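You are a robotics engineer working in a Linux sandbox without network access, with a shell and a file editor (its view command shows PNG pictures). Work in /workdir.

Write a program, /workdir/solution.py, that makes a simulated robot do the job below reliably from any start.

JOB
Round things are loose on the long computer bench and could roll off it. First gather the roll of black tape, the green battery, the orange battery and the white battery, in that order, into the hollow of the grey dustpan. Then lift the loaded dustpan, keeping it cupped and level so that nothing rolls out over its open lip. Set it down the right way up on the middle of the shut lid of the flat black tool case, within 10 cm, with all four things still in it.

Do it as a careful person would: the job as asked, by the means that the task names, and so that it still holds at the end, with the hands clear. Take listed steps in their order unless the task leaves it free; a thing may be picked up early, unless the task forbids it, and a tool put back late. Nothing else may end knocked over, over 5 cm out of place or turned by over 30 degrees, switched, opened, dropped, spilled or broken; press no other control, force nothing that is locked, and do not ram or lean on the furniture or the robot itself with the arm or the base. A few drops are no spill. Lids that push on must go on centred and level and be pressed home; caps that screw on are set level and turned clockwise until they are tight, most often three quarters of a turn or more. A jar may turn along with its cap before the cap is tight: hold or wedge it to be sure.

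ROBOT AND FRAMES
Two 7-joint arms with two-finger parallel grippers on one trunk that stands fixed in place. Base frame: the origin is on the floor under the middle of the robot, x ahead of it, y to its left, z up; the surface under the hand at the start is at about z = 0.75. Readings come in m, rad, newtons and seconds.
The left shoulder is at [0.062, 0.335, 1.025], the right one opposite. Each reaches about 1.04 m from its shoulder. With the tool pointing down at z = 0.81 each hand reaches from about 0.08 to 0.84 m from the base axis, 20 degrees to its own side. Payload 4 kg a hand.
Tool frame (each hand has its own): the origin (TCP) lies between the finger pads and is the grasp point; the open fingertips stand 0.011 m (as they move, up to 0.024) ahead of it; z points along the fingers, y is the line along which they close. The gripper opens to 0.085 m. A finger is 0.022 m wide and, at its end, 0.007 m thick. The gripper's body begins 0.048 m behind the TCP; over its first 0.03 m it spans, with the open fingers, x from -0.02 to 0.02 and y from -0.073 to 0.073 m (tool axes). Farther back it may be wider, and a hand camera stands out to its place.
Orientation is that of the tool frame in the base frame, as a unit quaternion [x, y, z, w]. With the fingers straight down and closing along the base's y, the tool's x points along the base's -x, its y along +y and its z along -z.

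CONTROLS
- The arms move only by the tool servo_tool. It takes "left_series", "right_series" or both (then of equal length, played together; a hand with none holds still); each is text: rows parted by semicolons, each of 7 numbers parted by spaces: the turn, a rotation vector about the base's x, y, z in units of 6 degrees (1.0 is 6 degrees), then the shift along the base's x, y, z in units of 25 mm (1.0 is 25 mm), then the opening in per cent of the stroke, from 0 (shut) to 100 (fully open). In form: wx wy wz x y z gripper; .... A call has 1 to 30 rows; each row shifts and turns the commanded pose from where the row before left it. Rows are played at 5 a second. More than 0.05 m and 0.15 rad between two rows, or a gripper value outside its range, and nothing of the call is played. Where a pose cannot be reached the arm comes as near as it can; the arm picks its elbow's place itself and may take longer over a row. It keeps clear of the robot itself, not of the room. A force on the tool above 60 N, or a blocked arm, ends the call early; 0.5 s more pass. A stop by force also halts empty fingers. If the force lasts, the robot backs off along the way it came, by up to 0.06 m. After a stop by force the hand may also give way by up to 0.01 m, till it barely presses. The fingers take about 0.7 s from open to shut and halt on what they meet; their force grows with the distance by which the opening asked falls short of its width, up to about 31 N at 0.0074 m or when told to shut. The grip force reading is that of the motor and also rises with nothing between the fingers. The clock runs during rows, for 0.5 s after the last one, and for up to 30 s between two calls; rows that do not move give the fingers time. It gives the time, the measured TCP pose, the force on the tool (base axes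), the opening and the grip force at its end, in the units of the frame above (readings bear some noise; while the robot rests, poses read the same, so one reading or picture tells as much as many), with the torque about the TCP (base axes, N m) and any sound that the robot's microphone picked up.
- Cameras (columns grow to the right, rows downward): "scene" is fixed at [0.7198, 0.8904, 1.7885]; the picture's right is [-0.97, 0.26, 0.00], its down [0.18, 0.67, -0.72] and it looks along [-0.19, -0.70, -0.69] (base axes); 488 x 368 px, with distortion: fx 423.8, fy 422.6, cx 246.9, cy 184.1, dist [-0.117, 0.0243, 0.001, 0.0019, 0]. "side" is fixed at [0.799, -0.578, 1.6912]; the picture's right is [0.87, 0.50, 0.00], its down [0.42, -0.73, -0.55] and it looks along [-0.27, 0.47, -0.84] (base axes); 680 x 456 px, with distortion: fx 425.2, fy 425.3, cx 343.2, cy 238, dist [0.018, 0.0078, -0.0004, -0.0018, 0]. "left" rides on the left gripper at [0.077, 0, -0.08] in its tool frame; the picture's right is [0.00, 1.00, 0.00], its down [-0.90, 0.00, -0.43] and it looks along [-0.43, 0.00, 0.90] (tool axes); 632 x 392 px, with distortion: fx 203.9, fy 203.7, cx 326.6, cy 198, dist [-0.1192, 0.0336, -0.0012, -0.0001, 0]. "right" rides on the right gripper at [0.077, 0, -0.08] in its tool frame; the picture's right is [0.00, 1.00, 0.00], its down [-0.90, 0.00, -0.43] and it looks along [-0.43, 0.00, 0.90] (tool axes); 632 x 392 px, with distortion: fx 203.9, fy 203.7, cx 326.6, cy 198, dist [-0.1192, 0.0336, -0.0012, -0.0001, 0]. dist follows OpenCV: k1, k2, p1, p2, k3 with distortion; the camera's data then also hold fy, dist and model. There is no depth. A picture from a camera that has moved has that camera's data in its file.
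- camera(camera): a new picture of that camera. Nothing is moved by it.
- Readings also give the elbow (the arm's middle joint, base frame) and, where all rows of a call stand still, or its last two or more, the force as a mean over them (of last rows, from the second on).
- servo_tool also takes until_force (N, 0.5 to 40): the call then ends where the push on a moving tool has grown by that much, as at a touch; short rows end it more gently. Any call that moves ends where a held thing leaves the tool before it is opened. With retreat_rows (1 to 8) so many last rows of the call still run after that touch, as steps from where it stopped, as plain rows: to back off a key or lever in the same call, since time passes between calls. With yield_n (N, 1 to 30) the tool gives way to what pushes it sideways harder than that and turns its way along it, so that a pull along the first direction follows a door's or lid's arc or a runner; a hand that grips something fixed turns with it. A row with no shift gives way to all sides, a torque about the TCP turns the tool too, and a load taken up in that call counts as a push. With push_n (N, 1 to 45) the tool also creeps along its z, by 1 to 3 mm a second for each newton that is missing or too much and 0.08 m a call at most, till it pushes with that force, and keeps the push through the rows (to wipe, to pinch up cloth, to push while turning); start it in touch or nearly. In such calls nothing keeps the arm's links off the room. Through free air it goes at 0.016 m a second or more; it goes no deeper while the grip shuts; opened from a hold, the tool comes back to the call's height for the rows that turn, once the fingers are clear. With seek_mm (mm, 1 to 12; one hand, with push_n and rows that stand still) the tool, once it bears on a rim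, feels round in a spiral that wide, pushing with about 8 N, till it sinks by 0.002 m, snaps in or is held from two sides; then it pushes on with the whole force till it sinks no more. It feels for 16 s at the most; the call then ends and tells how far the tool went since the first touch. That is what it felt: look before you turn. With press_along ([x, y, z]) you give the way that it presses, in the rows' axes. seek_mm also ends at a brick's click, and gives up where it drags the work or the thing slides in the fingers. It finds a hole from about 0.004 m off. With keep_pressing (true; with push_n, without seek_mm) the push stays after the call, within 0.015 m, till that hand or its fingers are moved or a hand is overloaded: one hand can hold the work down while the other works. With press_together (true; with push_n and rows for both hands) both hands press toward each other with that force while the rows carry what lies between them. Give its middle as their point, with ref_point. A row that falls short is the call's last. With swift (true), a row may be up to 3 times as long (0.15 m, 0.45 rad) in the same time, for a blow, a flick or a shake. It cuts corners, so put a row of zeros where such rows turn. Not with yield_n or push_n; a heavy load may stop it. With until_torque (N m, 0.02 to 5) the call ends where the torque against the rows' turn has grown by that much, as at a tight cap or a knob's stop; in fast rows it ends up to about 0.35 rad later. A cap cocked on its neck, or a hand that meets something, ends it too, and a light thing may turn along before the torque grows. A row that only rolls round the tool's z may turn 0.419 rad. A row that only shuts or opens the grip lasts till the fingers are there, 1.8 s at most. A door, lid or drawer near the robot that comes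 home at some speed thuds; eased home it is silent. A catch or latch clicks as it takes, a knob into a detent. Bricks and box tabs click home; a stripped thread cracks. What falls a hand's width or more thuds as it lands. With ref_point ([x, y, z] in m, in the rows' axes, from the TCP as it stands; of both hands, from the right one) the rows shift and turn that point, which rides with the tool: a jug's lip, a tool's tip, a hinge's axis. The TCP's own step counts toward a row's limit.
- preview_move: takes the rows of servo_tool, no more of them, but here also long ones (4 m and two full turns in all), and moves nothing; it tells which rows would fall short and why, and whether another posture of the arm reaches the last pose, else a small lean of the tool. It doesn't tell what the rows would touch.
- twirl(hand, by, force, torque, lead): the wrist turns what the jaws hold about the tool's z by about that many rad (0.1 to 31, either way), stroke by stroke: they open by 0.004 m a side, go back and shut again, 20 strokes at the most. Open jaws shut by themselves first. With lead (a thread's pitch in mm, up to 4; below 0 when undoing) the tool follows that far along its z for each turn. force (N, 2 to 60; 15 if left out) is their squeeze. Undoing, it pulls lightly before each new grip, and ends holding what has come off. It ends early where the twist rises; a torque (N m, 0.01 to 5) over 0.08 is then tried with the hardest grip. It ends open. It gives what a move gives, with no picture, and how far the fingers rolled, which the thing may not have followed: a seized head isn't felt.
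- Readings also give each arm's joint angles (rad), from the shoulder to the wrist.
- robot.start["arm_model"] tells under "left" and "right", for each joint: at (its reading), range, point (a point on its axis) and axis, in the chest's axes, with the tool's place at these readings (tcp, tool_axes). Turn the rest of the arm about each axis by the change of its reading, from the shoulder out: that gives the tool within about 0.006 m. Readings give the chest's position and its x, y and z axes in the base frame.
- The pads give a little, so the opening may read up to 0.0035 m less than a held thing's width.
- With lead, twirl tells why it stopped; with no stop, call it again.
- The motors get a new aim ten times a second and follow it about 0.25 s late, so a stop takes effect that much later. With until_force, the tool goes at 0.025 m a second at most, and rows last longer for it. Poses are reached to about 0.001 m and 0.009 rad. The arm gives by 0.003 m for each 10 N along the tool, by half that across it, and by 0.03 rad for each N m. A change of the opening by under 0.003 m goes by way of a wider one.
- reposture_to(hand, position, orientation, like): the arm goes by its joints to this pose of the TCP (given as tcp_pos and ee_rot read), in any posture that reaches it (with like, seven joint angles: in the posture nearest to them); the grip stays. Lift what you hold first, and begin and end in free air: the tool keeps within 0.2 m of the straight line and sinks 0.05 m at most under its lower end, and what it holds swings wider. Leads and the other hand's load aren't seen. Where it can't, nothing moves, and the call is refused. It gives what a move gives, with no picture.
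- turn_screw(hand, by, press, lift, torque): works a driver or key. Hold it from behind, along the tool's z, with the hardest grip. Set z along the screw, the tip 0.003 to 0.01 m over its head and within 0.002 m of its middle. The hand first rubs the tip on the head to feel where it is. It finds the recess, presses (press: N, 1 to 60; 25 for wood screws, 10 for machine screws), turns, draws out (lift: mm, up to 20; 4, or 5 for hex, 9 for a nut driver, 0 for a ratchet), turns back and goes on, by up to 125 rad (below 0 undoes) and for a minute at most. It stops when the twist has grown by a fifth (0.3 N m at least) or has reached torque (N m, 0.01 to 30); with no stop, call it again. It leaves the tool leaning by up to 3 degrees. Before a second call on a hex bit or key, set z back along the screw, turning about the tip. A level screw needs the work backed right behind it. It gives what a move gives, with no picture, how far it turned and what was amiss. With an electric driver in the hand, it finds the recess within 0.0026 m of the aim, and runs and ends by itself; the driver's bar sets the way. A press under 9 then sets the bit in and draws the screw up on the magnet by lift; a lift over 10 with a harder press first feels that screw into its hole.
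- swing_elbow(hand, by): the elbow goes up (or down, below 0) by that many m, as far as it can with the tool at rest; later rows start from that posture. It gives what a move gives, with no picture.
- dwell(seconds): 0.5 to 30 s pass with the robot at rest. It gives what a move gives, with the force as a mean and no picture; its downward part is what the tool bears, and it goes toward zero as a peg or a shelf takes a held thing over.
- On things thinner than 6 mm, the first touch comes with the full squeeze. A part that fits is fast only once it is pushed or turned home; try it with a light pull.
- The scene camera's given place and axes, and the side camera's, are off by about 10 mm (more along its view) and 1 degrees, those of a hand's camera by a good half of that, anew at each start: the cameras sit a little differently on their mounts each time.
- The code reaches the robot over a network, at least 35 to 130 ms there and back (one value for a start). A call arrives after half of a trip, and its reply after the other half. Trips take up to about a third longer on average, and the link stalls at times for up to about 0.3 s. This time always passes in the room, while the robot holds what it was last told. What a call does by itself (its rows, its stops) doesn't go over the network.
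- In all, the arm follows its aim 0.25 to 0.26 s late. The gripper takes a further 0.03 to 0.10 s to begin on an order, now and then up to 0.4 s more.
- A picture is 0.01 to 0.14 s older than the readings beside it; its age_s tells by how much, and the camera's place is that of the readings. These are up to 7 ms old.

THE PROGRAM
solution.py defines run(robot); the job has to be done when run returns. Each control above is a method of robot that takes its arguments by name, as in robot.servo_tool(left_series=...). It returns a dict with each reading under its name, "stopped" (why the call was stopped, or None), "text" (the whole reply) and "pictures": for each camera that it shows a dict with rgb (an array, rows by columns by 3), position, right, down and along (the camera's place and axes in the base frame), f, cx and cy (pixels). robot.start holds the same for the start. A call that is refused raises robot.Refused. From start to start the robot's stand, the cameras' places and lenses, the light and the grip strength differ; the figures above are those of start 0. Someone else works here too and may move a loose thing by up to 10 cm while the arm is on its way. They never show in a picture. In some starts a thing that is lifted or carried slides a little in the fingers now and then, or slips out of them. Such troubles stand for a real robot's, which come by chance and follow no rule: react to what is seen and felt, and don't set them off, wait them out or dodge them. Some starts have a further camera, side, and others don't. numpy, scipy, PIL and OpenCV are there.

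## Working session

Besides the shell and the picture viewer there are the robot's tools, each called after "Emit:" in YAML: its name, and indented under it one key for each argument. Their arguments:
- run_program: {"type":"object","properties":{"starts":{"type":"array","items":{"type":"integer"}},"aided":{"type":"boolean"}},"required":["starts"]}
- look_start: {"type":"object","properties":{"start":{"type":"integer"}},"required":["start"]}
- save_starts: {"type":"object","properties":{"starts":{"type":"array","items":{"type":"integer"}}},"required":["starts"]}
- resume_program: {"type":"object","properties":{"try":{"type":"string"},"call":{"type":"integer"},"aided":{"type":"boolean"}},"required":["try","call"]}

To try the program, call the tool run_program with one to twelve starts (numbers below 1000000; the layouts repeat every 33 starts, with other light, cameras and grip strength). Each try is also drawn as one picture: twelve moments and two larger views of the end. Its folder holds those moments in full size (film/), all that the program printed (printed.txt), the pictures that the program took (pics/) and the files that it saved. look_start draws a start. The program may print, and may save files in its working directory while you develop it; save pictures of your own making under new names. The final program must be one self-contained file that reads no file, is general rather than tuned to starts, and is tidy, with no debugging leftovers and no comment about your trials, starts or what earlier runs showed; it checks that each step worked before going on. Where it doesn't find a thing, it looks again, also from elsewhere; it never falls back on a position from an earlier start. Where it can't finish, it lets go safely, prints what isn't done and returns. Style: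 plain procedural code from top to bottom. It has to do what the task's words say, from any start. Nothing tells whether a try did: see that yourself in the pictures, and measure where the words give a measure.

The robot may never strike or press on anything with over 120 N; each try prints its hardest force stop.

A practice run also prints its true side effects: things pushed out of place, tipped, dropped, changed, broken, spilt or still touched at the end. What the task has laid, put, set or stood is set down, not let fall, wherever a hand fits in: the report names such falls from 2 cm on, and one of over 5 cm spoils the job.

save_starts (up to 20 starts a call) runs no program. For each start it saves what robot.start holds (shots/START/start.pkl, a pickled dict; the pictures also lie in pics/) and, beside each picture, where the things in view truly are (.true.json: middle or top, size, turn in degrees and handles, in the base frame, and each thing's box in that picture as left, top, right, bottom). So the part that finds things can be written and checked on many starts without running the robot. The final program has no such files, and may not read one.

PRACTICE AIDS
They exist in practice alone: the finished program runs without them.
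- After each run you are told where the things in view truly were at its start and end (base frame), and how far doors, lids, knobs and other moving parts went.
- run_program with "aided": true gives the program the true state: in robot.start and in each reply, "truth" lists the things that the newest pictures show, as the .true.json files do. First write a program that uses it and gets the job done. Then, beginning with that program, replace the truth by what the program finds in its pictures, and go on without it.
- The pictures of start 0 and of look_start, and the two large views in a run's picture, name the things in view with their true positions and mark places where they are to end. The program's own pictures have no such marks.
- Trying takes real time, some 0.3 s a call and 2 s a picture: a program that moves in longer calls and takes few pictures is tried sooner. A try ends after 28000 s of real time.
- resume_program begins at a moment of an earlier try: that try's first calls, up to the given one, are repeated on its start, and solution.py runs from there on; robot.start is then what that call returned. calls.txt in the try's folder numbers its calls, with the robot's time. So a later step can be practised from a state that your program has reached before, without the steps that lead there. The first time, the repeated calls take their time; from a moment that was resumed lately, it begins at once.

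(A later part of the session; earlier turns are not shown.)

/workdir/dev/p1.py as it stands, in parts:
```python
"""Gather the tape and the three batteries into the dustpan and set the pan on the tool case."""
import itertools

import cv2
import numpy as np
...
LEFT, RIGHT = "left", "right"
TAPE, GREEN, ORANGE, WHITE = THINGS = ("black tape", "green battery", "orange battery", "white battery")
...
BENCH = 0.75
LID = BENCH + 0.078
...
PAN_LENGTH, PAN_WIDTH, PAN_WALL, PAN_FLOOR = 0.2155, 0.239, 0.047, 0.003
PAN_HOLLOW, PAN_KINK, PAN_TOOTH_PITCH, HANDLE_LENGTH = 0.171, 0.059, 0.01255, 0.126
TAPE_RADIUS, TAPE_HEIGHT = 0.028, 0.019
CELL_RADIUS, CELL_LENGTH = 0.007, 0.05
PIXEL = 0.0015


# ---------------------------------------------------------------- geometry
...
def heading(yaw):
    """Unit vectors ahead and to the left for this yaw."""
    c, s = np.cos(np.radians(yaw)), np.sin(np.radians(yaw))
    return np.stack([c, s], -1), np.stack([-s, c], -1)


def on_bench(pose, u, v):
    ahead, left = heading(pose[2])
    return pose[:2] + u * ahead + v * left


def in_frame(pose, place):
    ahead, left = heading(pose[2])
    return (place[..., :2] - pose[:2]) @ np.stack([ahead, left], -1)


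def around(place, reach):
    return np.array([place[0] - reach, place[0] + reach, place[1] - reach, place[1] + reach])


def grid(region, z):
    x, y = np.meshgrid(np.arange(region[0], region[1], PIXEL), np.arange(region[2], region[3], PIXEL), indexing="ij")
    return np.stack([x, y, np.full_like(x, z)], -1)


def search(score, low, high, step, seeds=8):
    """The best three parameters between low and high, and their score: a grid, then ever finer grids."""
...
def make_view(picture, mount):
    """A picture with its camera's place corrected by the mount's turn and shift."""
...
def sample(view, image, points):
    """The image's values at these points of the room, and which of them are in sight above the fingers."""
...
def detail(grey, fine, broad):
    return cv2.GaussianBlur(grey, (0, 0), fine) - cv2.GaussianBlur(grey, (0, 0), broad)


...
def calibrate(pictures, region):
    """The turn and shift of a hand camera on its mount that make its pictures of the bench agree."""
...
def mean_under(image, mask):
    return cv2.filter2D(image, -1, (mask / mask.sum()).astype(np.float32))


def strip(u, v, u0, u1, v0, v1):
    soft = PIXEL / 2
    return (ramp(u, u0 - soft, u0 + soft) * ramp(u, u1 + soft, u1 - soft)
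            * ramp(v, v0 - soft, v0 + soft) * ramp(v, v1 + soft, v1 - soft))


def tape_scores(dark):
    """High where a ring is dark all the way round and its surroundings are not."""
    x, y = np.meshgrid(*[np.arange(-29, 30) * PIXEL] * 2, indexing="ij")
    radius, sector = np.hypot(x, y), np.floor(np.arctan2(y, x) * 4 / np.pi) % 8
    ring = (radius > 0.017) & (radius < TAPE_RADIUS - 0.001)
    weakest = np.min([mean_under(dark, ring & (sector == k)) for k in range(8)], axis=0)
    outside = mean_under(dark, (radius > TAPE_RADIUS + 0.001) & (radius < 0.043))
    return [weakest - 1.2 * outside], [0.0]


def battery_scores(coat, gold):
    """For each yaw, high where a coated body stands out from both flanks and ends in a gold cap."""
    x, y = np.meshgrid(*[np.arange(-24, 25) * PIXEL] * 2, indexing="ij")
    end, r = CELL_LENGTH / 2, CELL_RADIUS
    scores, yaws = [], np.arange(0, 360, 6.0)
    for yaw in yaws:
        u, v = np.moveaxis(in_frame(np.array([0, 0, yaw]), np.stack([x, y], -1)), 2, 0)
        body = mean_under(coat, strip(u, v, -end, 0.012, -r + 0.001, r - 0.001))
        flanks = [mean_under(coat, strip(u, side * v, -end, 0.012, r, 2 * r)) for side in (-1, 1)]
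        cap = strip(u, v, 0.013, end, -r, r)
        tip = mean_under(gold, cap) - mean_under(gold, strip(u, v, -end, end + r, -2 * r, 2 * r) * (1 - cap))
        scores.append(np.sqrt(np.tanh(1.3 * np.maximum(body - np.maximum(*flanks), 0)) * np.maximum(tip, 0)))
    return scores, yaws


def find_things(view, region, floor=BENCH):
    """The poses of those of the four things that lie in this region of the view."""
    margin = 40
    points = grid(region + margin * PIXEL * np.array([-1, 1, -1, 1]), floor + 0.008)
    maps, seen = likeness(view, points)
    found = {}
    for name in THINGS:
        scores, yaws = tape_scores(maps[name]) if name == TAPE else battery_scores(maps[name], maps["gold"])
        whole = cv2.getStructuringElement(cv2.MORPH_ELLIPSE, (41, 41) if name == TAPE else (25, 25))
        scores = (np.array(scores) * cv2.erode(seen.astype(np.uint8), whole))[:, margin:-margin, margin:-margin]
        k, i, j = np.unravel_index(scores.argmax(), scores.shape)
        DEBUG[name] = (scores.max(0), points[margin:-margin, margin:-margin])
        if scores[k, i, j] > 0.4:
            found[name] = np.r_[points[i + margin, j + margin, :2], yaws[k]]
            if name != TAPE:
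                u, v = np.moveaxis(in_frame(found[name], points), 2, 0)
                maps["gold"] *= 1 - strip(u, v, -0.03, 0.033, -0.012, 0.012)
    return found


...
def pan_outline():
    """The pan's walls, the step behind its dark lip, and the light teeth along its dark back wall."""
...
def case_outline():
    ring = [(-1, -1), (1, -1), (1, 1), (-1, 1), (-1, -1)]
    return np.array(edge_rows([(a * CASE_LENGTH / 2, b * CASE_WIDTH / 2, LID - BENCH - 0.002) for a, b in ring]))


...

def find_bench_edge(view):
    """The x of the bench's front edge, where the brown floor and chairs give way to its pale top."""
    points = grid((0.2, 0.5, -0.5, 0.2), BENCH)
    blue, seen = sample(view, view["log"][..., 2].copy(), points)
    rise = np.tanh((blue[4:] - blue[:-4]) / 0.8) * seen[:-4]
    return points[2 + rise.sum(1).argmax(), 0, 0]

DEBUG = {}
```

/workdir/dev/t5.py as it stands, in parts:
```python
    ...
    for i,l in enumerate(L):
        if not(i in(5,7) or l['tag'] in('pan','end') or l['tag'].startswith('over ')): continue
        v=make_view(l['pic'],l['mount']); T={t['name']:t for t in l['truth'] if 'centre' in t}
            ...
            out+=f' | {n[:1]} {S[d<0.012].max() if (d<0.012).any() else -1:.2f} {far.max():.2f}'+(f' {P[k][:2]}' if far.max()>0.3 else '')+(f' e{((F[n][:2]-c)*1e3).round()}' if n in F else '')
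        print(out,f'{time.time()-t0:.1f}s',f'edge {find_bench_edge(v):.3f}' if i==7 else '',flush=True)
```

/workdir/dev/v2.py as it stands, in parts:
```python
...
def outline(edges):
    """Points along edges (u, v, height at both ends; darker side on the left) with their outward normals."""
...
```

```bash
cd /workdir && cut -c1-170 runs/004_start3/printed.txt | grep -v '   T ' | head -90
```

```text
2.6 survey l [0.52 0.36 1.06 0.   0.   0.  ] e [-2.   1.1 -0.7  0.  -0.1  0. ] F [1.0, 0.5, -0.4] M [-0.01, -0.01, -0.01] w 0.0851
2.6 survey r [ 0.48 -0.22  1.04  0.    0.    0.  ] e [-0.3 -0.6 -0.6  0.   0.   0. ] F [0.2, -0.5, -0.9] M [0.01, -0.04, -0.01] w 0.0853
5.6 survey l [  0.55   0.38   1.06  60.     0.   -12.  ] e [-0.3  0.  -1.  -0.  -0.  -0.1] F [-1.0, 0.7, 0.0] M [0.02, 0.05, 0.0] w 0.0851
5.6 survey r [  0.47  -0.2    1.03 -60.     0.   -12.  ] e [ 0.3  0.1  0.7  0.2 -0.2  0.1] F [0.0, 0.2, -0.4] M [0.0, -0.01, 0.02] w 0.0853
8.7 survey l [  0.55   0.36   1.06 120.   -10.   -12.  ] e [ 0.9 -0.7 -0.5 -0.1  0.1  0.1] F [-0.6, -0.7, -0.5] M [-0.02, -0.01, -0.01] w 0.0851
8.7 survey r [   0.47   -0.18    1.03 -120.     12.     -5.  ] e [0.2 0.4 0.8 0.1 0.1 0.2] F [0.4, 0.3, 0.1] M [0.02, -0.01, 0.01] w 0.0853
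11.8 survey l [  0.6    0.36   1.06 180.     0.   -20.  ] e [-0.6 -0.8  0.5 -0.2 -0.2  0.1] F [-0.3, -0.1, -1.1] M [-0.03, -0.01, 0.03] w 0.0851
11.8 survey r [   0.47   -0.2     1.04 -180.      0.     -8.  ] e [ 0.1  0.4 -0.5  0.  -0.2 -0.3] F [-0.6, 0.9, 0.1] M [-0.02, -0.01, 0.01] w 0.0853
13.8  l [  0.45   0.45   1.1  180.     0.     0.  ] e [ 1.   0.6  1.7  0.2 -0.1 -0.1] F [-0.5, 0.2, -0.2] M [-0.02, 0.0, 0.03] w 0.0851
16.1 over insulating tape r [   0.43    0.      0.85 -180.      0.      0.  ] e [-0.4  1.4 -3.6 -0.3 -0.3 -0.1] F [-0.9, -0.2, -0.9] M [-0.01, 0.02, 0.0] w 0.0853
17.3  r [   0.43     0.       0.798 -180.       0.       0.   ] e [ 0.4  0.3 -1.6 -0.2 -0.3 -0.1] F [-0.1, 0.6, 0.1] M [-0.02, -0.01, -0.01] w 0.0853
19.1  r [   0.43     0.       0.773 -180.       0.       0.   ] e [ 0.  -0.3 -2.  -0.2 -0.3 -0.1] F [0.4, 0.1, 0.1] M [-0.02, 0.02, 0.0] w 0.0853
   grip 0.0561 35.8 [-0.3, 0.0, 0.5] [0.01, 0.03, -0.01] None
22.7 lift r [   0.43     0.       0.845 -180.       0.       0.   ] e [-1.3  1.3  0.5  0.   0.1  0. ] F [0.3, -0.7, 0.1] M [-0.01, 0.01, -0.01] w 0.0561
27.4 carry r [   0.457   -0.406    0.845 -180.       0.       0.   ] e [ 0.2 -0.2  1.1  0.   0.1  0.1] F [-0.3, 0.6, -0.3] M [-0.01, -0.01, 0.0] w 0.0555
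29.0  r [   0.457   -0.406    0.793 -180.       0.       0.   ] e [-1.5 -0.6  1.7  0.   0.   0.1] F [-0.4, -0.3, -0.3] M [-0.02, -0.01, 0.02] w 0.0555
   STOPPED stopped in row 7 (right hand): the force on the tool changed by as much as was asked; the commanded pose now lies on the row's line, as far along as the tool g
30.9 set r [   0.457   -0.406    0.774 -180.       0.       0.   ] e [0.3 0.4 5.4 0.  0.  0. ] F [0.8, -0.3, 0.7] M [-0.01, -0.03, 0.01] w 0.0555
   grip 0.0664 0.1 [-1.0, 0.1, -0.1] [0.0, -0.01, 0.0] None
33.6  r [   0.457   -0.406    0.85  -180.       0.       0.   ] e [-0.6 -0.4  1.   0.   0.   0. ] F [-0.5, 0.0, 0.1] M [0.01, 0.02, -0.02] w 0.0664
37.1 over green cell r [   0.406   -0.165    0.85  -100.       0.       0.   ] e [ 0.8 -0.2 -0.4  0.   0.1  0.1] F [0.0, 1.3, 0.7] M [-0.03, -0.02, 0.0] w 0.0454
38.3  r [   0.406   -0.165    0.801 -100.       0.       0.   ] e [1.2 1.  1.2 0.  0.  0. ] F [-0.1, 0.7, 0.5] M [0.03, -0.01, 0.01] w 0.0454
39.9  r [   0.406   -0.165    0.776 -100.       0.       0.   ] e [0.8 0.3 1.9 0.  0.  0. ] F [-0.6, 0.2, -0.1] M [0.03, 0.0, -0.02] w 0.0454
   grip 0.014 36.1 [0.4, 0.6, 0.1] [-0.02, -0.03, 0.02] None
42.8 lift r [   0.406   -0.165    0.845 -100.       0.       0.   ] e [ 0.3 -0.5  0.9  0.   0.   0. ] F [-0.6, -0.3, -0.3] M [0.02, 0.02, -0.01] w 0.014
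46.5 carry r [   0.457   -0.466    0.845 -180.       0.       0.   ] e [-1.3  1.2  0.8  0.   0.   0. ] F [0.8, 0.5, -0.6] M [0.01, 0.02, -0.02] w 0.014
47.9  r [   0.457   -0.466    0.796 -180.       0.       0.   ] e [-0.5  0.2  0.8  0.2  0.   0. ] F [1.6, 0.0, -0.6] M [0.0, 0.03, -0.01] w 0.014
   STOPPED stopped in row 7 (right hand): the force on the tool changed by as much as was asked; the commanded pose now lies on the row's line, as far along as the tool g
50.0 set r [   0.457   -0.466    0.777 -180.       0.       0.   ] e [-0.7 -0.1  4.1  0.1  0.   0. ] F [0.0, -1.0, 2.2] M [0.01, -0.01, 0.02] w 0.014
   grip 0.0248 0.0 [0.3, 0.1, 1.1] [0.0, -0.01, 0.01] None
52.6  r [   0.457   -0.466    0.85  -180.       0.       0.   ] e [ 1.  -1.1  2.9  0.1 -0.1 -0.1] F [0.1, -0.7, 0.9] M [0.03, -0.05, 0.0] w 0.0248
56.0 over orange cell r [   0.521   -0.054    0.85  -110.       0.       0.   ] e [ 0.4 -2.5  0.5 -0.1 -0.3 -0. ] F [0.2, 1.0, -0.5] M [0.0, -0.04, -0.01] w 0.0445
57.0  r [   0.521   -0.054    0.801 -110.       0.       0.   ] e [ 2.  -1.3  0.1 -0.1 -0.3 -0. ] F [-0.6, -0.7, -0.8] M [-0.02, 0.01, 0.01] w 0.0445
58.6  r [   0.521   -0.054    0.776 -110.       0.       0.   ] e [ 0.5 -1.5  1.1 -0.1 -0.3 -0. ] F [0.7, 0.0, 0.1] M [0.01, 0.01, -0.02] w 0.0445
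   grip 0.0139 35.7 [-0.7, -0.5, 0.6] [0.03, 0.02, -0.01] None
61.5 lift r [   0.521   -0.054    0.845 -110.       0.       0.   ] e [ 0.9 -0.7  1.2 -0.2 -0.1 -0.1] F [0.6, 0.5, -0.2] M [0.02, -0.02, 0.01] w 0.0139
64.8 carry r [   0.457   -0.316    0.845 -180.       0.       0.   ] e [0.4 0.7 0.6 0.  0.2 0. ] F [-0.3, 0.2, -0.6] M [0.0, 0.02, 0.01] w 0.0139
66.3  r [   0.457   -0.316    0.796 -180.       0.       0.   ] e [1.1 0.2 0.  0.1 0.2 0.1] F [0.7, -0.4, 0.0] M [0.0, 0.01, -0.01] w 0.0139
   STOPPED stopped in row 8 (right hand): the force on the tool changed by as much as was asked; the commanded pose now lies on the row's line, as far along as the tool g
68.4 set r [   0.457   -0.316    0.777 -180.       0.       0.   ] e [ 1.6 -0.9  3.8  0.   0.2  0. ] F [-0.2, -0.8, 0.5] M [-0.02, -0.01, 0.0] w 0.0139
   grip 0.0248 0.1 [-0.8, -0.4, -0.1] [0.01, -0.03, -0.03] None
71.1  r [   0.457   -0.316    0.85  -180.       0.       0.   ] e [-1.3 -0.7 -0.3  0.  -0.3 -0.2] F [0.2, 0.2, 0.0] M [0.01, 0.01, 0.02] w 0.0248
76.2 over white cell r [  0.533  -0.162   0.85  -60.      0.      0.   ] e [-0.7  0.8  0.  -0.2  0.1 -0.1] F [0.1, 0.6, 0.0] M [0.02, -0.01, -0.01] w 0.0446
77.2  r [  0.533  -0.162   0.801 -60.      0.      0.   ] e [-1.   2.3  0.4 -0.3  0.   0. ] F [0.2, 0.3, 0.8] M [-0.01, 0.02, -0.02] w 0.0446
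78.8  r [  0.533  -0.162   0.776 -60.      0.      0.   ] e [-0.4  4.7 -0.9 -0.3  0.1 -0.1] F [0.0, 0.6, 0.1] M [-0.08, 0.0, -0.02] w 0.0446
   grip 0.014 35.6 [-0.5, -0.6, -0.4] [0.02, 0.02, -0.03] None
81.7 lift r [  0.533  -0.162   0.845 -60.      0.      0.   ] e [-1.4  1.4  1.6 -0.3  0.1 -0.1] F [-0.1, 0.4, -0.3] M [-0.01, -0.01, 0.01] w 0.014
86.8 carry r [   0.457   -0.346    0.845 -180.       0.       0.   ] e [-1.2  0.2  0.5  0.1 -0.1 -0.1] F [-0.1, 0.3, -1.0] M [0.03, 0.01, -0.01] w 0.0136
88.2  r [   0.457   -0.346    0.796 -180.       0.       0.   ] e [-0.1  1.2  0.2  0.1 -0.1 -0.2] F [-0.3, 0.5, 0.3] M [0.01, -0.01, -0.01] w 0.0136
   STOPPED stopped in row 8 (right hand): the force on the tool changed by as much as was asked; the commanded pose now lies on the row's line, as far along as the tool g
90.5 set r [   0.457   -0.346    0.777 -180.       0.       0.   ] e [-0.5  0.7  2.   0.1 -0.1 -0.1] F [-0.3, -0.2, 0.8] M [0.0, 0.02, -0.01] w 0.0136
   grip 0.0246 0.0 [-0.3, -0.3, 0.1] [-0.05, 0.04, -0.03] None
93.2  r [   0.457   -0.346    0.85  -180.       0.       0.   ] e [ 0.6 -0.2 -0.6  0.1 -0.1 -0.1] F [-0.5, 0.2, 0.5] M [-0.01, -0.01, -0.01] w 0.0246
94.6 to pan r [   0.414   -0.391    0.95  -180.       0.       0.   ] e [-2.6  2.7  0.2 -0.3 -0.1 -0.2] F [-0.1, 0.2, -0.7] M [0.01, 0.01, 0.02] w 0.0246
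96.0  r [   0.384   -0.391    0.85  -180.       0.       0.   ] e [-0.6  1.  -1.6 -0.3  0.   0. ] F [0.5, -0.1, 0.3] M [-0.02, 0.02, 0.05] w 0.0517
99.0  r [   0.384   -0.391    0.792 -180.       0.       0.   ] e [ 1.4  1.2  0.4 -0.3 -0.1  0. ] F [-0.7, -0.3, -0.9] M [0.01, 0.04, 0.0] w 0.0517
   grip 0.0217 36.0 [-1.5, -0.1, 0.6] [0.17, -0.21, 0.12] None
   dwell [-0.1, -1.2, -1.0] [0.16, -0.36, 0.05] 0.0217 35.8
102.7 shift r [   0.384   -0.391    0.812 -180.       0.       0.   ] e [ 0.6  0.2  0.  -0.5 -0.1  0.5] F [0.3, -0.6, -3.7] M [0.01, 0.33, -0.01] w 0.0217
104.2 shift r [   0.434   -0.391    0.817 -180.       0.       0.   ] e [ 0.4 -0.1 -0.5 -0.5 -0.1  0.1] F [-0.6, -0.2, -3.7] M [-0.03, 0.28, -0.01] w 0.0217
107.6 shift r [   0.434   -0.251    0.817 -180.       0.       0.   ] e [ 0.3 -0.4  0.1 -0.1  0.   0.1] F [-0.5, 0.5, -3.6] M [0.02, 0.31, -0.04] w 0.0217
108.9 shift r [   0.394   -0.251    0.812 -180.       0.       0.   ] e [-0.7  0.6  0.8 -0.1 -0.1  0. ] F [0.0, 0.0, -3.5] M [0.03, 0.36, -0.01] w 0.0217
   STOPPED stopped in row 9 (right hand): the force on the tool changed by as much as was asked; the commanded pose now lies on the row's line, as far along as the tool g
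111.5  r [   0.394   -0.251    0.788 -180.       0.       0.   ] e [-1.5  0.7  4.8 -0.1 -0.  -0.2] F [0.1, 0.0, -2.3] M [-0.21, 0.09, -0.04] w 0.0217
   dwell [0.1, -0.3, -1.4] [0.22, -0.07, 0.01] 0.0217 35.5
   grip 0.0502 0.0 [0.3, -0.1, -0.3] [-0.02, 0.01, 0.0] None
116.3  r [   0.392   -0.25     0.95  -180.       0.       0.   ] e [ 0.6 -1.4  0.3 -0.1 -0.2  0. ] F [-0.6, 0.0, -0.5] M [0.0, 0.02, 0.0] w 0.0502
120.0 park r [   0.42   -0.68    1.08 -180.      0.      0.  ] e [ 1.4 -0.8 -2.4 -0.1 -0.2  0.1] F [0.2, 1.4, 0.7] M [0.01, -0.05, -0.01] w 0.0502
124.7 to pan l [  0.422  -0.211   0.95  180.      0.      0.   ] e [ 2.4  1.2 -0.2  0.1  0.   0. ] F [-0.4, -0.7, -0.2] M [0.0, -0.01, 0.0] w 0.0851
126.1  l [  0.392  -0.251   0.85  180.      0.      0.   ] e [ 4.   1.1 -0.5  0.1  0.   0. ] F [0.9, 0.8, -0.7] M [-0.01, -0.01, -0.01] w 0.0512
   STOPPED stopped in row 2 (left hand): the force on the tool changed by as much as was asked; the commanded pose now lies on the row's line, as far along as the tool go
128.6  l [  0.392  -0.251   0.792 180.      0.      0.   ] e [ 4.9 -0.7 26.6  0.2 -0.1 -0. ] F [-0.1, 0.4, 0.2] M [0.03, -0.02, -0.01] w 0.0512
   grip 0.0223 36.3 [-0.5, 2.1, 5.6] [-0.13, -0.08, -0.04] None
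   dwell [-0.6, 2.3, 5.7] [0.05, 0.01, -0.03] 0.0223 35.6
132.3  l [  0.392  -0.251   0.822 180.      0.      0.   ] e [-0.3 -0.4  0.2  0.2 -0.1 -0.2] F [-0.1, -0.9, 0.9] M [-0.06, -0.03, -0.01] w 0.0223
   dwell [0.0, -0.1, -1.1] [-0.13, -0.06, -0.02] 0.0223 35.3
135.7  l [  0.452  -0.251   0.832 180.      0.      0.   ] e [-4.   0.6  0.6  0.2 -0.   0.3] F [-0.3, -0.1, -3.7] M [0.06, 0.17, -0.01] w 0.0223
139.7  l [  0.452   0.01    0.852 180.      0.      0.   ] e [-3.5  1.  -0.2  0.1  0.1  0.1] F [-0.4, 0.1, -4.3] M [0.01, 0.21, -0.01] w 0.0223
144.3  l [  0.422   0.31    0.903 180.      0.      0.   ] e [-2.1 -0.1  1.2 -0.1 -0.  -0.1] F [0.0, -0.3, -1.3] M [-0.07, 0.07, -0.09] w 0.0223
```

```bash
cd /workdir && python3 - <<'E'
s=open('dev/p1.py').read()
s=s.replace('import itertools\n','import itertools\nfrom types import SimpleNamespace\n')
a=s.index('def find_bench_edge'); s=s[:a]+'''def find_bench_edge(views):
    """The x of the bench's front edge, where the brown floor and chairs give way to its pale top."""
    points = grid((0.2, 0.5, -0.5, 0.2), BENCH)
    rise = 0
    for view in views:
        blue, seen = sample(view, view["log"][..., 2].copy(), points)
        rise += (np.tanh((blue[4:] - blue[:-4]) / 0.8) * (seen[4:] & seen[:-4])).sum(1)
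    return points[2 + rise.argmax(), 0, 0]
'''
s=s.replace('''        tip = mean_under(gold, cap) - mean_under(gold, strip(u, v, -end, end + r, -2 * r, 2 * r) * (1 - cap))
''','''        tip = mean_under(gold, cap) - mean_under(gold, strip(u, v, -end, end + r, -2 * r, 2 * r) * (1 - cap))
''')
s=s.replace('''        if scores[k, i, j] > 0.4:''','''        if scores[k, i, j] > 0.5:''')
s=s.replace('''    return [weakest - 1.2 * outside], [0.0]''','''    return [np.minimum(mean_under(dark, ring), 2 * weakest - 0.5) - 1.2 * outside], [0.0]''')
s=s.replace('PIXEL = 0.0015\n','PIXEL = 0.0015\nDEBUG = {}\n')
open('dev/p1.py','w').write(s)
E
cat > dev/p2.py <<'E'


# ---------------------------------------------------------------- arms
# A hand's pose is (x, y, z, yaw, pitch, roll). With all angles 0 the fingers point down and the camera
# stands out ahead; a positive pitch swings the fingers forward.

SHOULDERS = {LEFT: np.array([0.062, 0.335, 1.025]), RIGHT: np.array([0.062, -0.335, 1.025])}
PARKED = {LEFT: (0.45, 0.45, 1.1, 0), RIGHT: (0.42, -0.66, 1.08, 0)}
FINGERS_DOWN = Rotation.from_euler("x", 180, degrees=True)
STROKE = 0.085


class Unfinished(Exception):
    """The job cannot go on; the text says why."""


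def full(pose):
    return np.r_[pose, np.zeros(6 - len(pose))]


def turn_of(pose):
    return Rotation.from_euler("ZYX", full(pose)[3:] * [1, -1, 1], degrees=True)


def hand_pose(rig, hand):
    angles = (Rotation.from_quat(rig.readings[hand + "_ee_rot"]) * FINGERS_DOWN.inv()).as_euler("ZYX", degrees=True)
    return np.r_[rig.readings[hand + "_tcp_pos"], angles * [1, -1, 1]]


def width(rig, hand):
    return rig.readings[hand + "_grip_width"]


def reaches(hand, pose):
    wrist = np.array(pose[:3]) + turn_of(pose).apply([0, 0, 0.31])
    return 0.25 < np.linalg.norm(wrist - SHOULDERS[hand]) < 0.72


def play(rig, hand, steps, **options):
    """Play steps (a turn in degrees and a shift in m) at the hand's present opening; False after a stop."""
    rows = [np.r_[step[:3] / 6, step[3:] / 0.025, 100 * rig.openings[hand] / STROKE] for step in steps]
    for first in range(0, len(rows), 30):
        series = "; ".join(" ".join(f"{number:.4f}" for number in row) for row in rows[first:first + 30])
        rig.readings = rig.robot.servo_tool(**{hand + "_series": series}, **options)
        if rig.readings["stopped"]:
            return False
    return True


def move(rig, hand, goal, speed=0.22, exact=False, **options):
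    """Move the hand along a straight line, easing in and out; True if it got there."""
    goal = full(goal)
    for _ in range(3 if exact else 1):
        start = hand_pose(rig, hand)
        way = goal - start
        seconds = 1.5 * max(np.linalg.norm(way[:3]) / speed, np.linalg.norm(way[3:]) / 35)
        time = np.linspace(0, 1, int(5 * seconds) + 2)
        poses = start + np.outer(time * time * (3 - 2 * time), way)
        steps = [np.r_[(turn_of(b) * turn_of(a).inv()).as_rotvec(degrees=True), (b - a)[:3]]
                 for a, b in zip(poses, poses[1:])]
        if not play(rig, hand, steps, **options):
            return False
        miss = np.linalg.norm((goal - hand_pose(rig, hand))[:3])
        if miss < 0.0012:
            break
    return miss < 0.01


def travel(rig, hand, goal):
    """Move an empty hand through free air."""
    if not (move(rig, hand, goal) or move(rig, hand, goal, speed=0.08)):
        raise Unfinished(f"the {hand} arm could not get to {np.round(goal[:3], 2)}")


def rise(rig, hand, by):
    travel(rig, hand, hand_pose(rig, hand) + [0, 0, by, 0, 0, 0])


def take_over(rig, hand, goal):
    """Send the other hand out of the way, then bring this one to the goal."""
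    other = RIGHT if hand == LEFT else LEFT
    if np.linalg.norm(hand_pose(rig, other)[:3] - PARKED[other][:3]) > 0.02:
        travel(rig, other, PARKED[other])
    travel(rig, hand, goal)


def set_fingers(rig, hand, opening):
    rig.openings[hand] = min(opening, STROKE)
    play(rig, hand, [np.zeros(6)])


def take_picture(rig, hand):
    return rig.robot.camera(camera=hand)["pictures"][hand]


def look(rig, hand):
    return make_view(take_picture(rig, hand), rig.mounts[hand])


# ---------------------------------------------------------------- getting to know the bench

SURVEYS = {
    RIGHT: ((0.46, -0.20, 1.05, 160, 0), (0.46, -0.20, 0.98, 110, 0), (0.45, -0.20, 1.03, 55, 8),
            (0.47, -0.20, 1.04, 0, 8)),
    LEFT: ((0.54, 0.33, 1.07, -160, 0), (0.55, 0.36, 1.0, -110, 0), (0.52, 0.36, 1.06, -55, 8),
           (0.55, 0.33, 1.06, 0, 12)),
}
SURVEYED = {RIGHT: (0.34, 0.72, -0.6, 0.35), LEFT: (0.34, 0.72, -0.1, 0.75)}
LOOKOUTS = ((RIGHT, (0.47, -0.20, 1.04, 0, 8)), (RIGHT, (0.47, -0.42, 1.0, 0, 8)), (RIGHT, (0.47, 0.0, 1.0, 0, 8)),
            (RIGHT, (0.50, -0.25, 1.0, 90, 8)), (LEFT, (0.47, 0.25, 1.04, 0, 8)))
CASE_LOOKOUTS = ((0.62, 0.35, 1.07, 0, 20), (0.60, 0.25, 1.12, 0, 20), (0.60, 0.42, 1.12, 0, 20))


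def raise_elbow(rig, hand, goal):
    """Bring the arm to the goal with its elbow up and its wrist free to turn both ways."""
    pose = hand_pose(rig, hand)
    travel(rig, hand, (min(pose[0], 0.45), pose[1], max(pose[2], 1.08), *pose[3:]))
    posture = [0, 0.25, 0, 1.45, 0, 1.45, np.radians(abs(goal[3]))]
    rig.readings = rig.robot.reposture_to(hand=hand, position=list(goal[:3]), like=posture,
                                          orientation=(turn_of(goal) * FINGERS_DOWN).as_quat().tolist())


def survey(rig):
    """Calibrate both hand cameras on the bench and find its front edge."""
    for hand in (LEFT, RIGHT):
        raise_elbow(rig, hand, SURVEYS[hand][0])
        pictures = []
        for pose in SURVEYS[hand]:
            travel(rig, hand, pose)
            pictures.append(take_picture(rig, hand))
        rig.mounts[hand] = calibrate(pictures, SURVEYED[hand])
    rig.edge = find_bench_edge([make_view(picture, rig.mounts[RIGHT]) for picture in pictures])


def overview(rig):
    """The poses of the pan and the four things on the bench, from as many lookouts as it takes."""
    pan, things = None, {}
    for hand, pose in LOOKOUTS:
        take_over(rig, hand, pose)
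        view = look(rig, hand)
        if pan is None:
            pan = find_outline(view, pan_outline(), (rig.edge - 0.05, 0.62, pose[1] - 0.3, pose[1] + 0.3), (-45, 45))
        things = {**find_things(view, np.array([rig.edge + 0.015, 0.7, pose[1] - 0.35, pose[1] + 0.4])), **things}
        if pan is not None and len(things) == len(THINGS):
            return pan, things
    unseen = [name for name in THINGS if name not in things] + ["dustpan"] * (pan is None)
    raise Unfinished("could not find the " + " or the ".join(unseen))


def find_case(rig):
    for pose in CASE_LOOKOUTS:
        take_over(rig, LEFT, pose)
        case = find_outline(look(rig, LEFT), case_outline(), (0.6, 0.9, 0.05, 0.6), (-30, 30))
        if case is not None:
            return case
    raise Unfinished("could not find the tool case")


# ---------------------------------------------------------------- gathering

SLOTS = {TAPE: -0.015, GREEN: -0.075, ORANGE: 0.075, WHITE: 0.045}


def in_hollow(pan, pose):
    u, v = in_frame(pan, pose)
    return 0 < u < PAN_HOLLOW - 0.025 and abs(v) < PAN_WIDTH / 2


def discs(pose, spots, radius):
    return np.array([[*on_bench(pose, u, v), radius] for u, v in spots])


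def footprint(name, pose):
    if name == TAPE:
        return discs(pose, [(0, 0)], TAPE_RADIUS)
    return discs(pose, [(u, 0) for u in np.linspace(-0.02, 0.02, 5)], CELL_RADIUS)


def fingertips(pose, opening):
    return discs(pose, itertools.product((-0.007, 0, 0.007), (-opening / 2 - 0.004, opening / 2 + 0.004)), 0.005)


def obstacles(name, pan, things):
    """Discs that cover the pan's walls and all things but the named one."""
    half = PAN_WIDTH / 2
    walls = [(0, v) for v in np.linspace(-half, half, 25)]
    walls += itertools.product(np.linspace(0, PAN_LENGTH, 22), (-half, half))
    return np.vstack([discs(pan, walls, 0.002)] + [footprint(n, p) for n, p in things.items() if n != name])


def clearance(a, b):
    return (np.linalg.norm(a[:, None, :2] - b[:, :2], axis=2) - a[:, None, 2] - b[:, 2]).min()


def plan_grasp(hand, name, pan, things):
    """The yaw and opening that leave the fingers room and keep the camera away from the back of the bench."""
    x, y, axis = things[name]
    yaws = np.arange(-90, 151, 15) if name == TAPE else [a for a in axis + np.arange(-360, 181, 180) if -110 < a < 160]
    others = obstacles(name, pan, things)

    def merit(choice):
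        yaw, opening = choice
        room = min(clearance(fingertips(np.array([x, y, yaw]), opening), others), 0.008)
        overhang = max(x + 0.1 * np.cos(np.radians(yaw)) - 0.68, 0)
        return room - overhang + 0.1 * opening - 1e-5 * abs(yaw - (0 if name == TAPE or hand == LEFT else 40))

    return max(itertools.product(yaws, (STROKE, 0.072) if name == TAPE else (0.042, 0.026)), key=merit)


def plan_slot(name, pan, things):
    """A free place (u, v) deep in the pan. Batteries go in lengthwise, so that they cannot roll to the lip."""
    others = obstacles(name, pan, things)
    opening = 2 * (TAPE_RADIUS if name == TAPE else CELL_RADIUS) + 0.011

    def merit(slot):
        pose = np.r_[on_bench(pan, *slot), pan[2]]
        room = clearance(np.vstack([footprint(name, pose), fingertips(pose, opening)]), others)
        return 20 * min(room, 0.002) - np.hypot(slot[0] - 0.06, slot[1] - SLOTS[name])

    return max(itertools.product(np.arange(0.06, 0.121, 0.01), np.arange(-0.08, 0.081, 0.005)), key=merit)


def holds(rig, hand, size):
    return abs(width(rig, hand) - size) < 0.005


def pick_up(rig, hand, name, pan, things, height, size):
    """Look at the thing from close by and grip it; True if the fingers hold it."""
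    for _ in range(3):
        yaw, rig.openings[hand] = plan_grasp(hand, name, pan, things)
        expected = things[name]
        take_over(rig, hand, (*expected[:2], BENCH + 0.11, yaw))
        near = find_things(look(rig, hand), around(expected, 0.07))
        if name not in near:
            return False
        things.update(near)
        if np.linalg.norm((things[name] - expected)[:2]) < 0.015:
            break
    else:
        return False
    yaw, rig.openings[hand] = plan_grasp(hand, name, pan, things)
    travel(rig, hand, (*things[name][:2], height + 0.05, yaw))
    if not move(rig, hand, (*things[name][:2], height, yaw), speed=0.05, exact=True, until_force=6):
        if hand_pose(rig, hand)[2] > height + 0.005:
            return False
    set_fingers(rig, hand, 0)
    return holds(rig, hand, size)


def put_in_pan(rig, hand, name, pan, things, height, size):
    """Carry the held thing in low over the shallow end of the pan's wall and lower it till it touches."""
    start = hand_pose(rig, hand)
    u, v = in_frame(pan, start)
    level = height + (0.07 if u < 0.02 and abs(v) < PAN_WIDTH / 2 + 0.03 else 0.04)
    gate = on_bench(pan, 0.15, np.clip(v, -0.17, 0.17))
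    slot = plan_slot(name, pan, things)
    route = [(*start[:2], level, start[3]), (*gate, level, start[3]), (*gate, level, pan[2]),
             (*on_bench(pan, 0.14, slot[1]), level, pan[2]), (*on_bench(pan, *slot), level, pan[2])]
    if not all(move(rig, hand, pose, speed=0.12) and holds(rig, hand, size) for pose in route):
        return
    again = find_outline(look(rig, hand), pan_outline(), around(pan, 0.11), (pan[2] - 20, pan[2] + 20))
    pan = pan if again is None else again
    over_slot = (*on_bench(pan, *slot), level, pan[2])
    if not move(rig, hand, over_slot, speed=0.08, exact=True):
        return
    move(rig, hand, (*over_slot[:2], height - 0.003, pan[2]), speed=0.04, until_force=3)
    if holds(rig, hand, size) and hand_pose(rig, hand)[2] > height + PAN_FLOOR + 0.012:
        if all(move(rig, hand, pose, speed=0.12) for pose in [over_slot, *route[::-1]]):
            move(rig, hand, start, speed=0.04, until_force=3)


def let_go(rig, hand):
    """Set down what the hand still holds, open it a little and lift it clear."""
    pose = hand_pose(rig, hand)
    if rig.openings[hand] == 0 and width(rig, hand) > 0.005 and pose[2] > BENCH + 0.035:
        move(rig, hand, (*pose[:2], BENCH + 0.024, *pose[3:]), speed=0.04, until_force=4)
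    if rig.openings[hand] == 0:
        set_fingers(rig, hand, width(rig, hand) + 0.011)
    rise(rig, hand, 0.08)


def fetch(rig, name, pan, things):
    """One attempt at putting a thing into the pan; the next overview tells how it went."""
    height, size = (BENCH + 0.023, 2 * TAPE_RADIUS) if name == TAPE else (BENCH + 0.026, 2 * CELL_RADIUS)
    places = (things[name][:2], on_bench(pan, 0.15, 0))
    hands = [hand for hand in (RIGHT, LEFT) if all(reaches(hand, (*place, BENCH + 0.08)) for place in places)]
    if not hands:
        raise Unfinished(f"no arm reaches both the {name} and the dustpan")
    if pick_up(rig, hands[0], name, pan, things, height, size):
        put_in_pan(rig, hands[0], name, pan, things, height, size)
    let_go(rig, hands[0])


# ---------------------------------------------------------------- carrying the pan
# A hold is (u, z, lean): where the grasp point is in the pan's frame, and the hand's pitch against the pan.

LEANS = {LEFT: 20, RIGHT: 4}
HANDLE_WIDTH = 0.022
CUPPED = 3
CLEARANCE = 0.035
HANDOVER_Y = -0.18


def first_hold(hand):
    """A hold at the root of the handle, with the fingertips against the back wall to bear the pan's torque."""
    lean = np.radians(LEANS[hand])
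    return np.array([-0.011 * np.cos(lean) - 0.021 * np.sin(lean), 0.04, LEANS[hand]])


def hand_for_pan(hold, pan, z, tilt=0):
    """The hand's pose that puts the pan's origin at this pose and height, its lip raised by tilt."""
    frame = (*pan[:2], z, pan[2], tilt)
    return np.r_[frame[:3] + turn_of(frame).apply([hold[0], 0, hold[1]]), pan[2], tilt + hold[2], 0]


def mark_places(pose, holds_):
    """Where marks on the pan's floor and teeth are for a hand at this pose, under each of these holds."""
    floor = itertools.product(np.arange(0.021, 0.115, 0.003), np.arange(-0.102, 0.103, 0.003), [0.01])
    teeth = itertools.product(np.arange(0.002, 0.016, 0.002), np.arange(-0.11, 0.11, 0.002), [PAN_WALL])
    marks = np.array([*floor, *(mark for mark in teeth if abs(mark[1]) > 0.03)])
    u, z, lean = marks[:, 0] - holds_[:, :1], marks[:, 2] - holds_[:, 1:2], np.radians(holds_[:, 2:])
    local = [u * np.cos(lean) + z * np.sin(lean), marks[:, 1] + 0 * u, z * np.cos(lean) - u * np.sin(lean)]
    return pose[:3] + np.stack(local, -1) @ turn_of(pose).as_matrix().T


def track_hold(rig, grip):
    """See how the pan now sits in the fingers, against the picture taken as it was gripped."""
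    before, now = (detail(view["log"].mean(2), 1.5, 12) for view in (grip.view, look(rig, grip.hand)))
    (expected,), (seen,) = sample(grip.view, before, mark_places(grip.pose, grip.first[None]))

    def score(holds_, _):
        values = sample(grip.view, now, mark_places(grip.pose, holds_))[0][:, seen]
        return values @ expected[seen] / (np.linalg.norm(values, axis=1) * np.linalg.norm(expected[seen]) + 1e-6)

    hold, value = search(score, grip.hold - [0.012, 0.006, 6], grip.hold + [0.009, 0.018, 18], (0.003, 0.003, 2), 2)
    DEBUG["track"] = value
    if value > 0.4:
        grip.hold = hold


def grip_pan(rig, hand, pan, floor=BENCH):
    """Look at the pan from close by and grip its handle; returns the grip, or None."""
    hold = first_hold(hand)
    rig.openings[hand] = 0.05
    take_over(rig, hand, hand_for_pan(hold + [-0.01, 0.14, 0], pan, floor))
    for height in (0.14, 0.075):
        travel(rig, hand, hand_for_pan(hold + [-0.01, height, 0], pan, floor))
        pan = find_outline(look(rig, hand), pan_outline(), around(pan, 0.11), (pan[2] - 25, pan[2] + 25), floor)
        if pan is None or not reaches(hand, hand_for_pan(hold, pan, floor)):
            return None
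    travel(rig, hand, hand_for_pan(hold + [-0.014, 0.055, 0], pan, floor))
    for offset in ([-0.01, 0, 0], [0, 0, 0]):
        if not move(rig, hand, hand_for_pan(hold + offset, pan, floor), speed=0.04, exact=True, until_force=6):
            rise(rig, hand, 0.08)
            return None
    set_fingers(rig, hand, 0)
    if not holds(rig, hand, HANDLE_WIDTH):
        release_pan(rig, hand)
        return None
    pose = hand_pose(rig, hand)
    hold = np.array([hold[0], pose[2] - floor, pose[4]])
    return SimpleNamespace(hand=hand, pose=pose, view=look(rig, hand), first=hold, hold=hold, pan=pan, z=floor)


def release_pan(rig, hand):
    set_fingers(rig, hand, 0.05)
    pose = hand_pose(rig, hand)
    travel(rig, hand, np.r_[pose[:3] + turn_of(pose).apply([-0.008, 0, 0.08]), pose[3:]])


def carry_pan(rig, grip, pan, z, tilt=CUPPED, **options):
    """Carry the pan there in short legs, levelling it anew whenever it has slid; True if it got there."""
    start, goal = np.r_[grip.pan, grip.z], np.r_[pan, z]
    legs = int(np.linalg.norm((goal - start)[[0, 1, 3]]) / 0.1) + 1
    for stage in np.linspace(start, goal, legs + 1)[1:]:
        grip.pan, grip.z = stage[:3], stage[3]
        for _ in range(4):
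            hold = grip.hold
            arrived = move(rig, grip.hand, hand_for_pan(hold, grip.pan, grip.z, tilt), speed=0.1, **options)
            if not (arrived and holds(rig, grip.hand, HANDLE_WIDTH)):
                return False
            track_hold(rig, grip)
            if (abs(grip.hold - hold) < [0.005, 0.005, 1.5]).all():
                break
    return True


def set_pan_down(rig, grip, floor):
    """Level the pan just over the floor and lower it till that bears it; True if it does."""
    if not carry_pan(rig, grip, grip.pan, floor + 0.015, tilt=0):
        return False
    move(rig, grip.hand, hand_for_pan(grip.hold, grip.pan, floor - 0.015), speed=0.025, until_force=5)
    return holds(rig, grip.hand, HANDLE_WIDTH) and bool(rig.readings["stopped"])


def lift_pan(rig, grip):
    """Lift the pan, and bring it forward till its handle is clear of the chairs that stand at the bench."""
    z = grip.z + CLEARANCE
    ahead = np.array([max(grip.pan[0], rig.edge + HANDLE_LENGTH - 0.014), grip.pan[1] + 0.02, 0])
    return carry_pan(rig, grip, grip.pan, z) and carry_pan(rig, grip, ahead, z)


def end_carry(rig, grip, set_down):
    if set_down or not holds(rig, grip.hand, HANDLE_WIDTH):
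        release_pan(rig, grip.hand)
    else:
        let_go(rig, grip.hand)


def hand_over(rig, pan):
    """Bring the pan within the left arm's reach, with the right one."""
    grip = grip_pan(rig, RIGHT, pan)
    if grip is None:
        return
    carried = lift_pan(rig, grip) and carry_pan(rig, grip, (grip.pan[0], HANDOVER_Y, 0), grip.z)
    if carried:
        forward = grip.pan
        carried = (carry_pan(rig, grip, (rig.edge + 0.065, HANDOVER_Y, 0), grip.z, until_force=5)
                   or carry_pan(rig, grip, forward, grip.z))
    end_carry(rig, grip, carried and set_pan_down(rig, grip, BENCH))


def case_seen_from_right(rig, case):
    """The pan hides the case from the left camera, so the right one checks that it has not been moved."""
    travel(rig, RIGHT, (0.54, case[1] - 0.45, 1.12, 0, 22, 35))
    again = find_outline(look(rig, RIGHT), case_outline(), around(case, 0.11), (case[2] - 20, case[2] + 20))
    return again if again is not None and np.linalg.norm((again - case)[:2]) > 0.025 else case


def pan_on_case(case):
    return np.array([case[0] - PAN_LENGTH / 2, case[1], 0])


def deliver(rig, pan):
    """One attempt at carrying the pan onto the case; returns the case's pose."""
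    case = find_case(rig)
    grip = grip_pan(rig, LEFT, pan)
    if grip is None:
        return case
    carried = lift_pan(rig, grip) and carry_pan(rig, grip, (grip.pan[0], case[1] - 0.27, 0), grip.z)
    if carried:
        case = case_seen_from_right(rig, case)
        carried = (carry_pan(rig, grip, grip.pan, LID + CLEARANCE)
                   and carry_pan(rig, grip, pan_on_case(case), LID + CLEARANCE))
    end_carry(rig, grip, carried and set_pan_down(rig, grip, LID))
    return case


def inspect_case(rig, case):
    """The pan's pose on the lid (or None if it is not there), and the things in it."""
    goal = pan_on_case(case)
    take_over(rig, LEFT, (goal[0], goal[1], LID + 0.2, 0, 12))
    view = look(rig, LEFT)
    pan = find_outline(view, pan_outline(), around(goal, 0.1), (-25, 25), LID)
    if pan is None:
        return None, []
    things = find_things(view, around(on_bench(pan, PAN_HOLLOW / 2, 0), 0.12), LID + PAN_FLOOR)
    return pan, [name for name, pose in things.items() if in_hollow(pan, pose)]


# ---------------------------------------------------------------- the job

def do_job(rig):
    survey(rig)
    for _ in range(18):
        pan, things = overview(rig)
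        rig.loose = [name for name in THINGS if not in_hollow(pan, things[name])]
        if rig.loose:
            fetch(rig, rig.loose[0], pan, things)
        elif not reaches(LEFT, hand_for_pan(first_hold(LEFT), pan, BENCH)):
            hand_over(rig, pan)
        else:
            pan, inside = inspect_case(rig, deliver(rig, pan))
            if pan is not None:
                rig.loose, rig.delivered = [name for name in THINGS if name not in inside], True
                return
    raise Unfinished("too many attempts failed")


def run(robot):
    rig = SimpleNamespace(robot=robot, readings=robot.start, openings={LEFT: STROKE, RIGHT: STROKE}, mounts={},
                          edge=None, loose=list(THINGS), delivered=False)
    try:
        do_job(rig)
    except (Unfinished, robot.Refused) as problem:
        print(f"Stopped: {problem}.")
        for hand in (LEFT, RIGHT):
            if rig.openings[hand] == 0:
                let_go(rig, hand)
    for name in rig.loose:
        print(f"Not done: the {name} is not known to be in the dustpan.")
    if not rig.delivered:
        print("Not done: the dustpan is not on the tool case.")
    elif not rig.loose:
        print("Done: the dustpan stands on the tool case with all four things in it.")
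E
cat > dev/hook.py <<'E'


# ======== development hook ========
import pickle as _pk, time as _tm, traceback as _tb
np.set_printoptions(precision=3, suppress=True, linewidth=220)
_LOG = []; _OUT = []; _T = {}
_N = dict(zip(THINGS, ['insulating tape', 'green cell', 'orange cell', 'white cell']))
def _p(*a):
    _OUT.append(' '.join(str(x) for x in a))
def _flush():
    open('log.txt', 'w').write('\n'.join(_OUT) + '\n'); _pk.dump(_LOG, open('log.pkl', 'wb'))
def _who(): return '<'.join(f.name for f in _tb.extract_stack()[::-1] if not f.name.startswith('_') and f.name not in ('move','travel','take_over','look','take_picture','<genexpr>','rise'))[:34]
def take_picture(rig, hand):
    r = rig.robot.camera(camera=hand); p = r['pictures'][hand]; _T.clear()
    for t in r.get('truth') or []:
        if 'centre' in t: _T[t['name']] = t
    _LOG.append(dict(tag=_who(), cam=hand, pic=p, state={k: v for k, v in rig.readings.items() if k not in ('pictures', 'arm_model', 'truth')}, truth=r.get('truth'), mount=rig.mounts.get(hand)))
    t = _T.get('dustpan')
    _p('PIC', len(_LOG) - 1, hand, _LOG[-1]['tag'], *(['pan', t['centre'], t['yaw'], 'tilt', t['tilt'], t['foot_top_z']] if t else []))
    return p
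_move = move
def move(rig, hand, goal, **kw):
    ok = _move(rig, hand, goal, **kw); r = rig.readings
    _p(f"{r['clock']:.0f} {hand[0]} {_who().split('<')[0]}", full(goal), ok, 'e', ((hand_pose(rig, hand) - full(goal)) * [1e3, 1e3, 1e3, 1, 1, 1]).round(1), 'F', r[hand + '_force'], 'M', r[hand + '_moment'], 'w', r[hand + '_grip_width'], ('STOP ' + r['stopped'][:110]) if r['stopped'] else '', 'REACH' if 'reach' in r['text'] else '')
    return ok
_set_fingers = set_fingers
def set_fingers(rig, hand, opening):
    _set_fingers(rig, hand, opening); r = rig.readings; _p('  fingers', round(opening, 3), r[hand + '_grip_width'], r[hand + '_grasp_force'], r[hand + '_force'], r['stopped'] or '')
_find_things = find_things
def find_things(view, region, floor=BENCH):
    F = _find_things(view, region, floor)
    _p('  things', *[f"{n[:5]} {DEBUG[n][0].max():.2f}" + ((f" {F[n]}" + (f" e{((F[n][:2] - _T[_N[n]]['centre'][:2]) * 1e3).round()}" if _N[n] in _T else '')) if n in F else '') + ' |' for n in THINGS])
    return F
_find_outline = find_outline
def find_outline(view, outline, region, yaws, floor=BENCH):
    q = _find_outline(view, outline, region, yaws, floor); is_pan = outline[:, 5].min() == 0; e = ''
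    t = _T.get('dustpan' if is_pan else 'tool case lid')
    if t and q is not None: e = ((q - (np.r_[t['centre'][:2] - heading(t['yaw'])[0] * 0.046, t['yaw']] if is_pan else np.r_[t['centre'][:2], 3])) * [1e3, 1e3, 1]).round(1)
    _p('  outline', 'pan' if is_pan else 'case', q, round(float(DEBUG['outline']), 2), 'e', e); return q
_track_hold = track_hold
def track_hold(rig, grip):
    _track_hold(rig, grip); _p('  hold', ((grip.hold - grip.first) * [1e3, 1e3, 1]).round(1), round(float(DEBUG['track']), 2), 'tilt', round(hand_pose(rig, grip.hand)[4] - grip.hold[2], 1))
_survey = survey
def survey(rig):
    _survey(rig); _p('mounts', {h: np.r_[np.degrees(m[:3]), m[3:] * 1e3].round(2) for h, m in rig.mounts.items()}, 'edge', rig.edge, rig.readings['left_joint angles'], rig.readings['right_joint angles'])
_run = run
def run(robot):
    t0 = _tm.time()
    try: _run(robot)
    finally: _p('real', round(_tm.time() - t0)); _flush()
E
cat > dev/build.sh <<'E'
cd /workdir; cat dev/p1.py dev/p2.py dev/hook.py > solution.py; python3 -c "import ast;ast.parse(open('solution.py').read())"; python3 -m pyflakes solution.py 2>/dev/null
E
sh dev/build.sh; sed -i 's/find_bench_edge(v)/find_bench_edge([make_view(x["pic"],x["mount"]) for x in L[1:8:2]])/' dev/t5.py; sed -i "s/if not(i in(5,7) or l\['tag'\] in('pan','end') or l\['tag'\].startswith('over '))/if not(i==7 or l['tag'] in('pan',) or l['tag'].startswith('over i'))/" dev/t5.py; python3 dev/t5.py | cut -c1-75,150-
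```

```text
start0  7 survey   | b 0.75 0.43 [ 0.588 -0.486] e[-4.  4.] | g 0.73 0.00 e1
start0  8 over ins | b 0.85 -0.00 e[-0. -3.] 3.9s 
start0 29 pan      | b 0.73 -0.50 e[ 5. -4.] | g 0.80 0.02 e[-0. -1.] | o 0
start1  7 survey   | b 0.70 0.48 [ 0.588 -0.386] e[-2.  8.] | g 0.75 0.00 e1
start1  8 over ins | b 0.82 -0.00 e[-6. -1.] 3.7s 
start1 16 pan      | b 0.90 -0.50 e[ 1. -1.] | g 0.80 0.01 e[-1. -1.] | o 0
start3  7 survey   | b 0.76 0.44 [ 0.588 -0.294] e[-1.  1.] | g 0.70 0.02 e1
start3  8 over ins | b 0.81 -0.00 e[-3. -2.] 3.7s 
start3 16 pan      | b 0.84 -0.50 e[ 1. -2.] | g 0.82 0.00 e[-2. -2.] | o 0
start3 21 pan      | b 0.89 -0.50 e[ 4. -0.] | g 0.82 0.03 e[1. 1.] | o 0.7
start4  7 survey   | b 0.70 0.42 [ 0.588 -0.191] e[-1.  6.] | g 0.74 0.00 e
start4  8 over ins | b 0.84 -0.00 e[-3.  0.] 3.8s 
start4 16 pan      | b 0.90 -0.00 e[ 0. -2.] | g 0.81 0.02 e[-1.  2.] | o 0
start5  7 survey   | b 0.73 0.51 [ 0.587 -0.243] e[-2.  4.] | g 0.75 0.00 e1
start5  8 over ins | b 0.81 -0.00 e[-6. -0.] 3.8s 
start5 16 pan      | b 0.85 -0.00 e[ 1. -3.] | g 0.83 0.01 e[-2. -1.] | o 0
start5 21 pan      | b 0.93 -0.00 e[ 1. -2.] | g 0.81 0.02 e[-1. -1.] | o 0
start6  7 survey   | b 0.76 0.40 [ 0.59  -0.485] e[-1.  6.] | g 0.69 0.00 e
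start6  8 over ins | b 0.79 -0.00 e[-5.  0.] 3.7s 
start6 16 pan      | b 0.84 -0.50 e[ 2. -1.] | g 0.81 0.00 e[-1.  1.] | o 0
start6 21 pan      | b 0.93 -0.50 e[ 2. -0.] | g 0.82 0.03 e[0. 1.] | o 0.7
```

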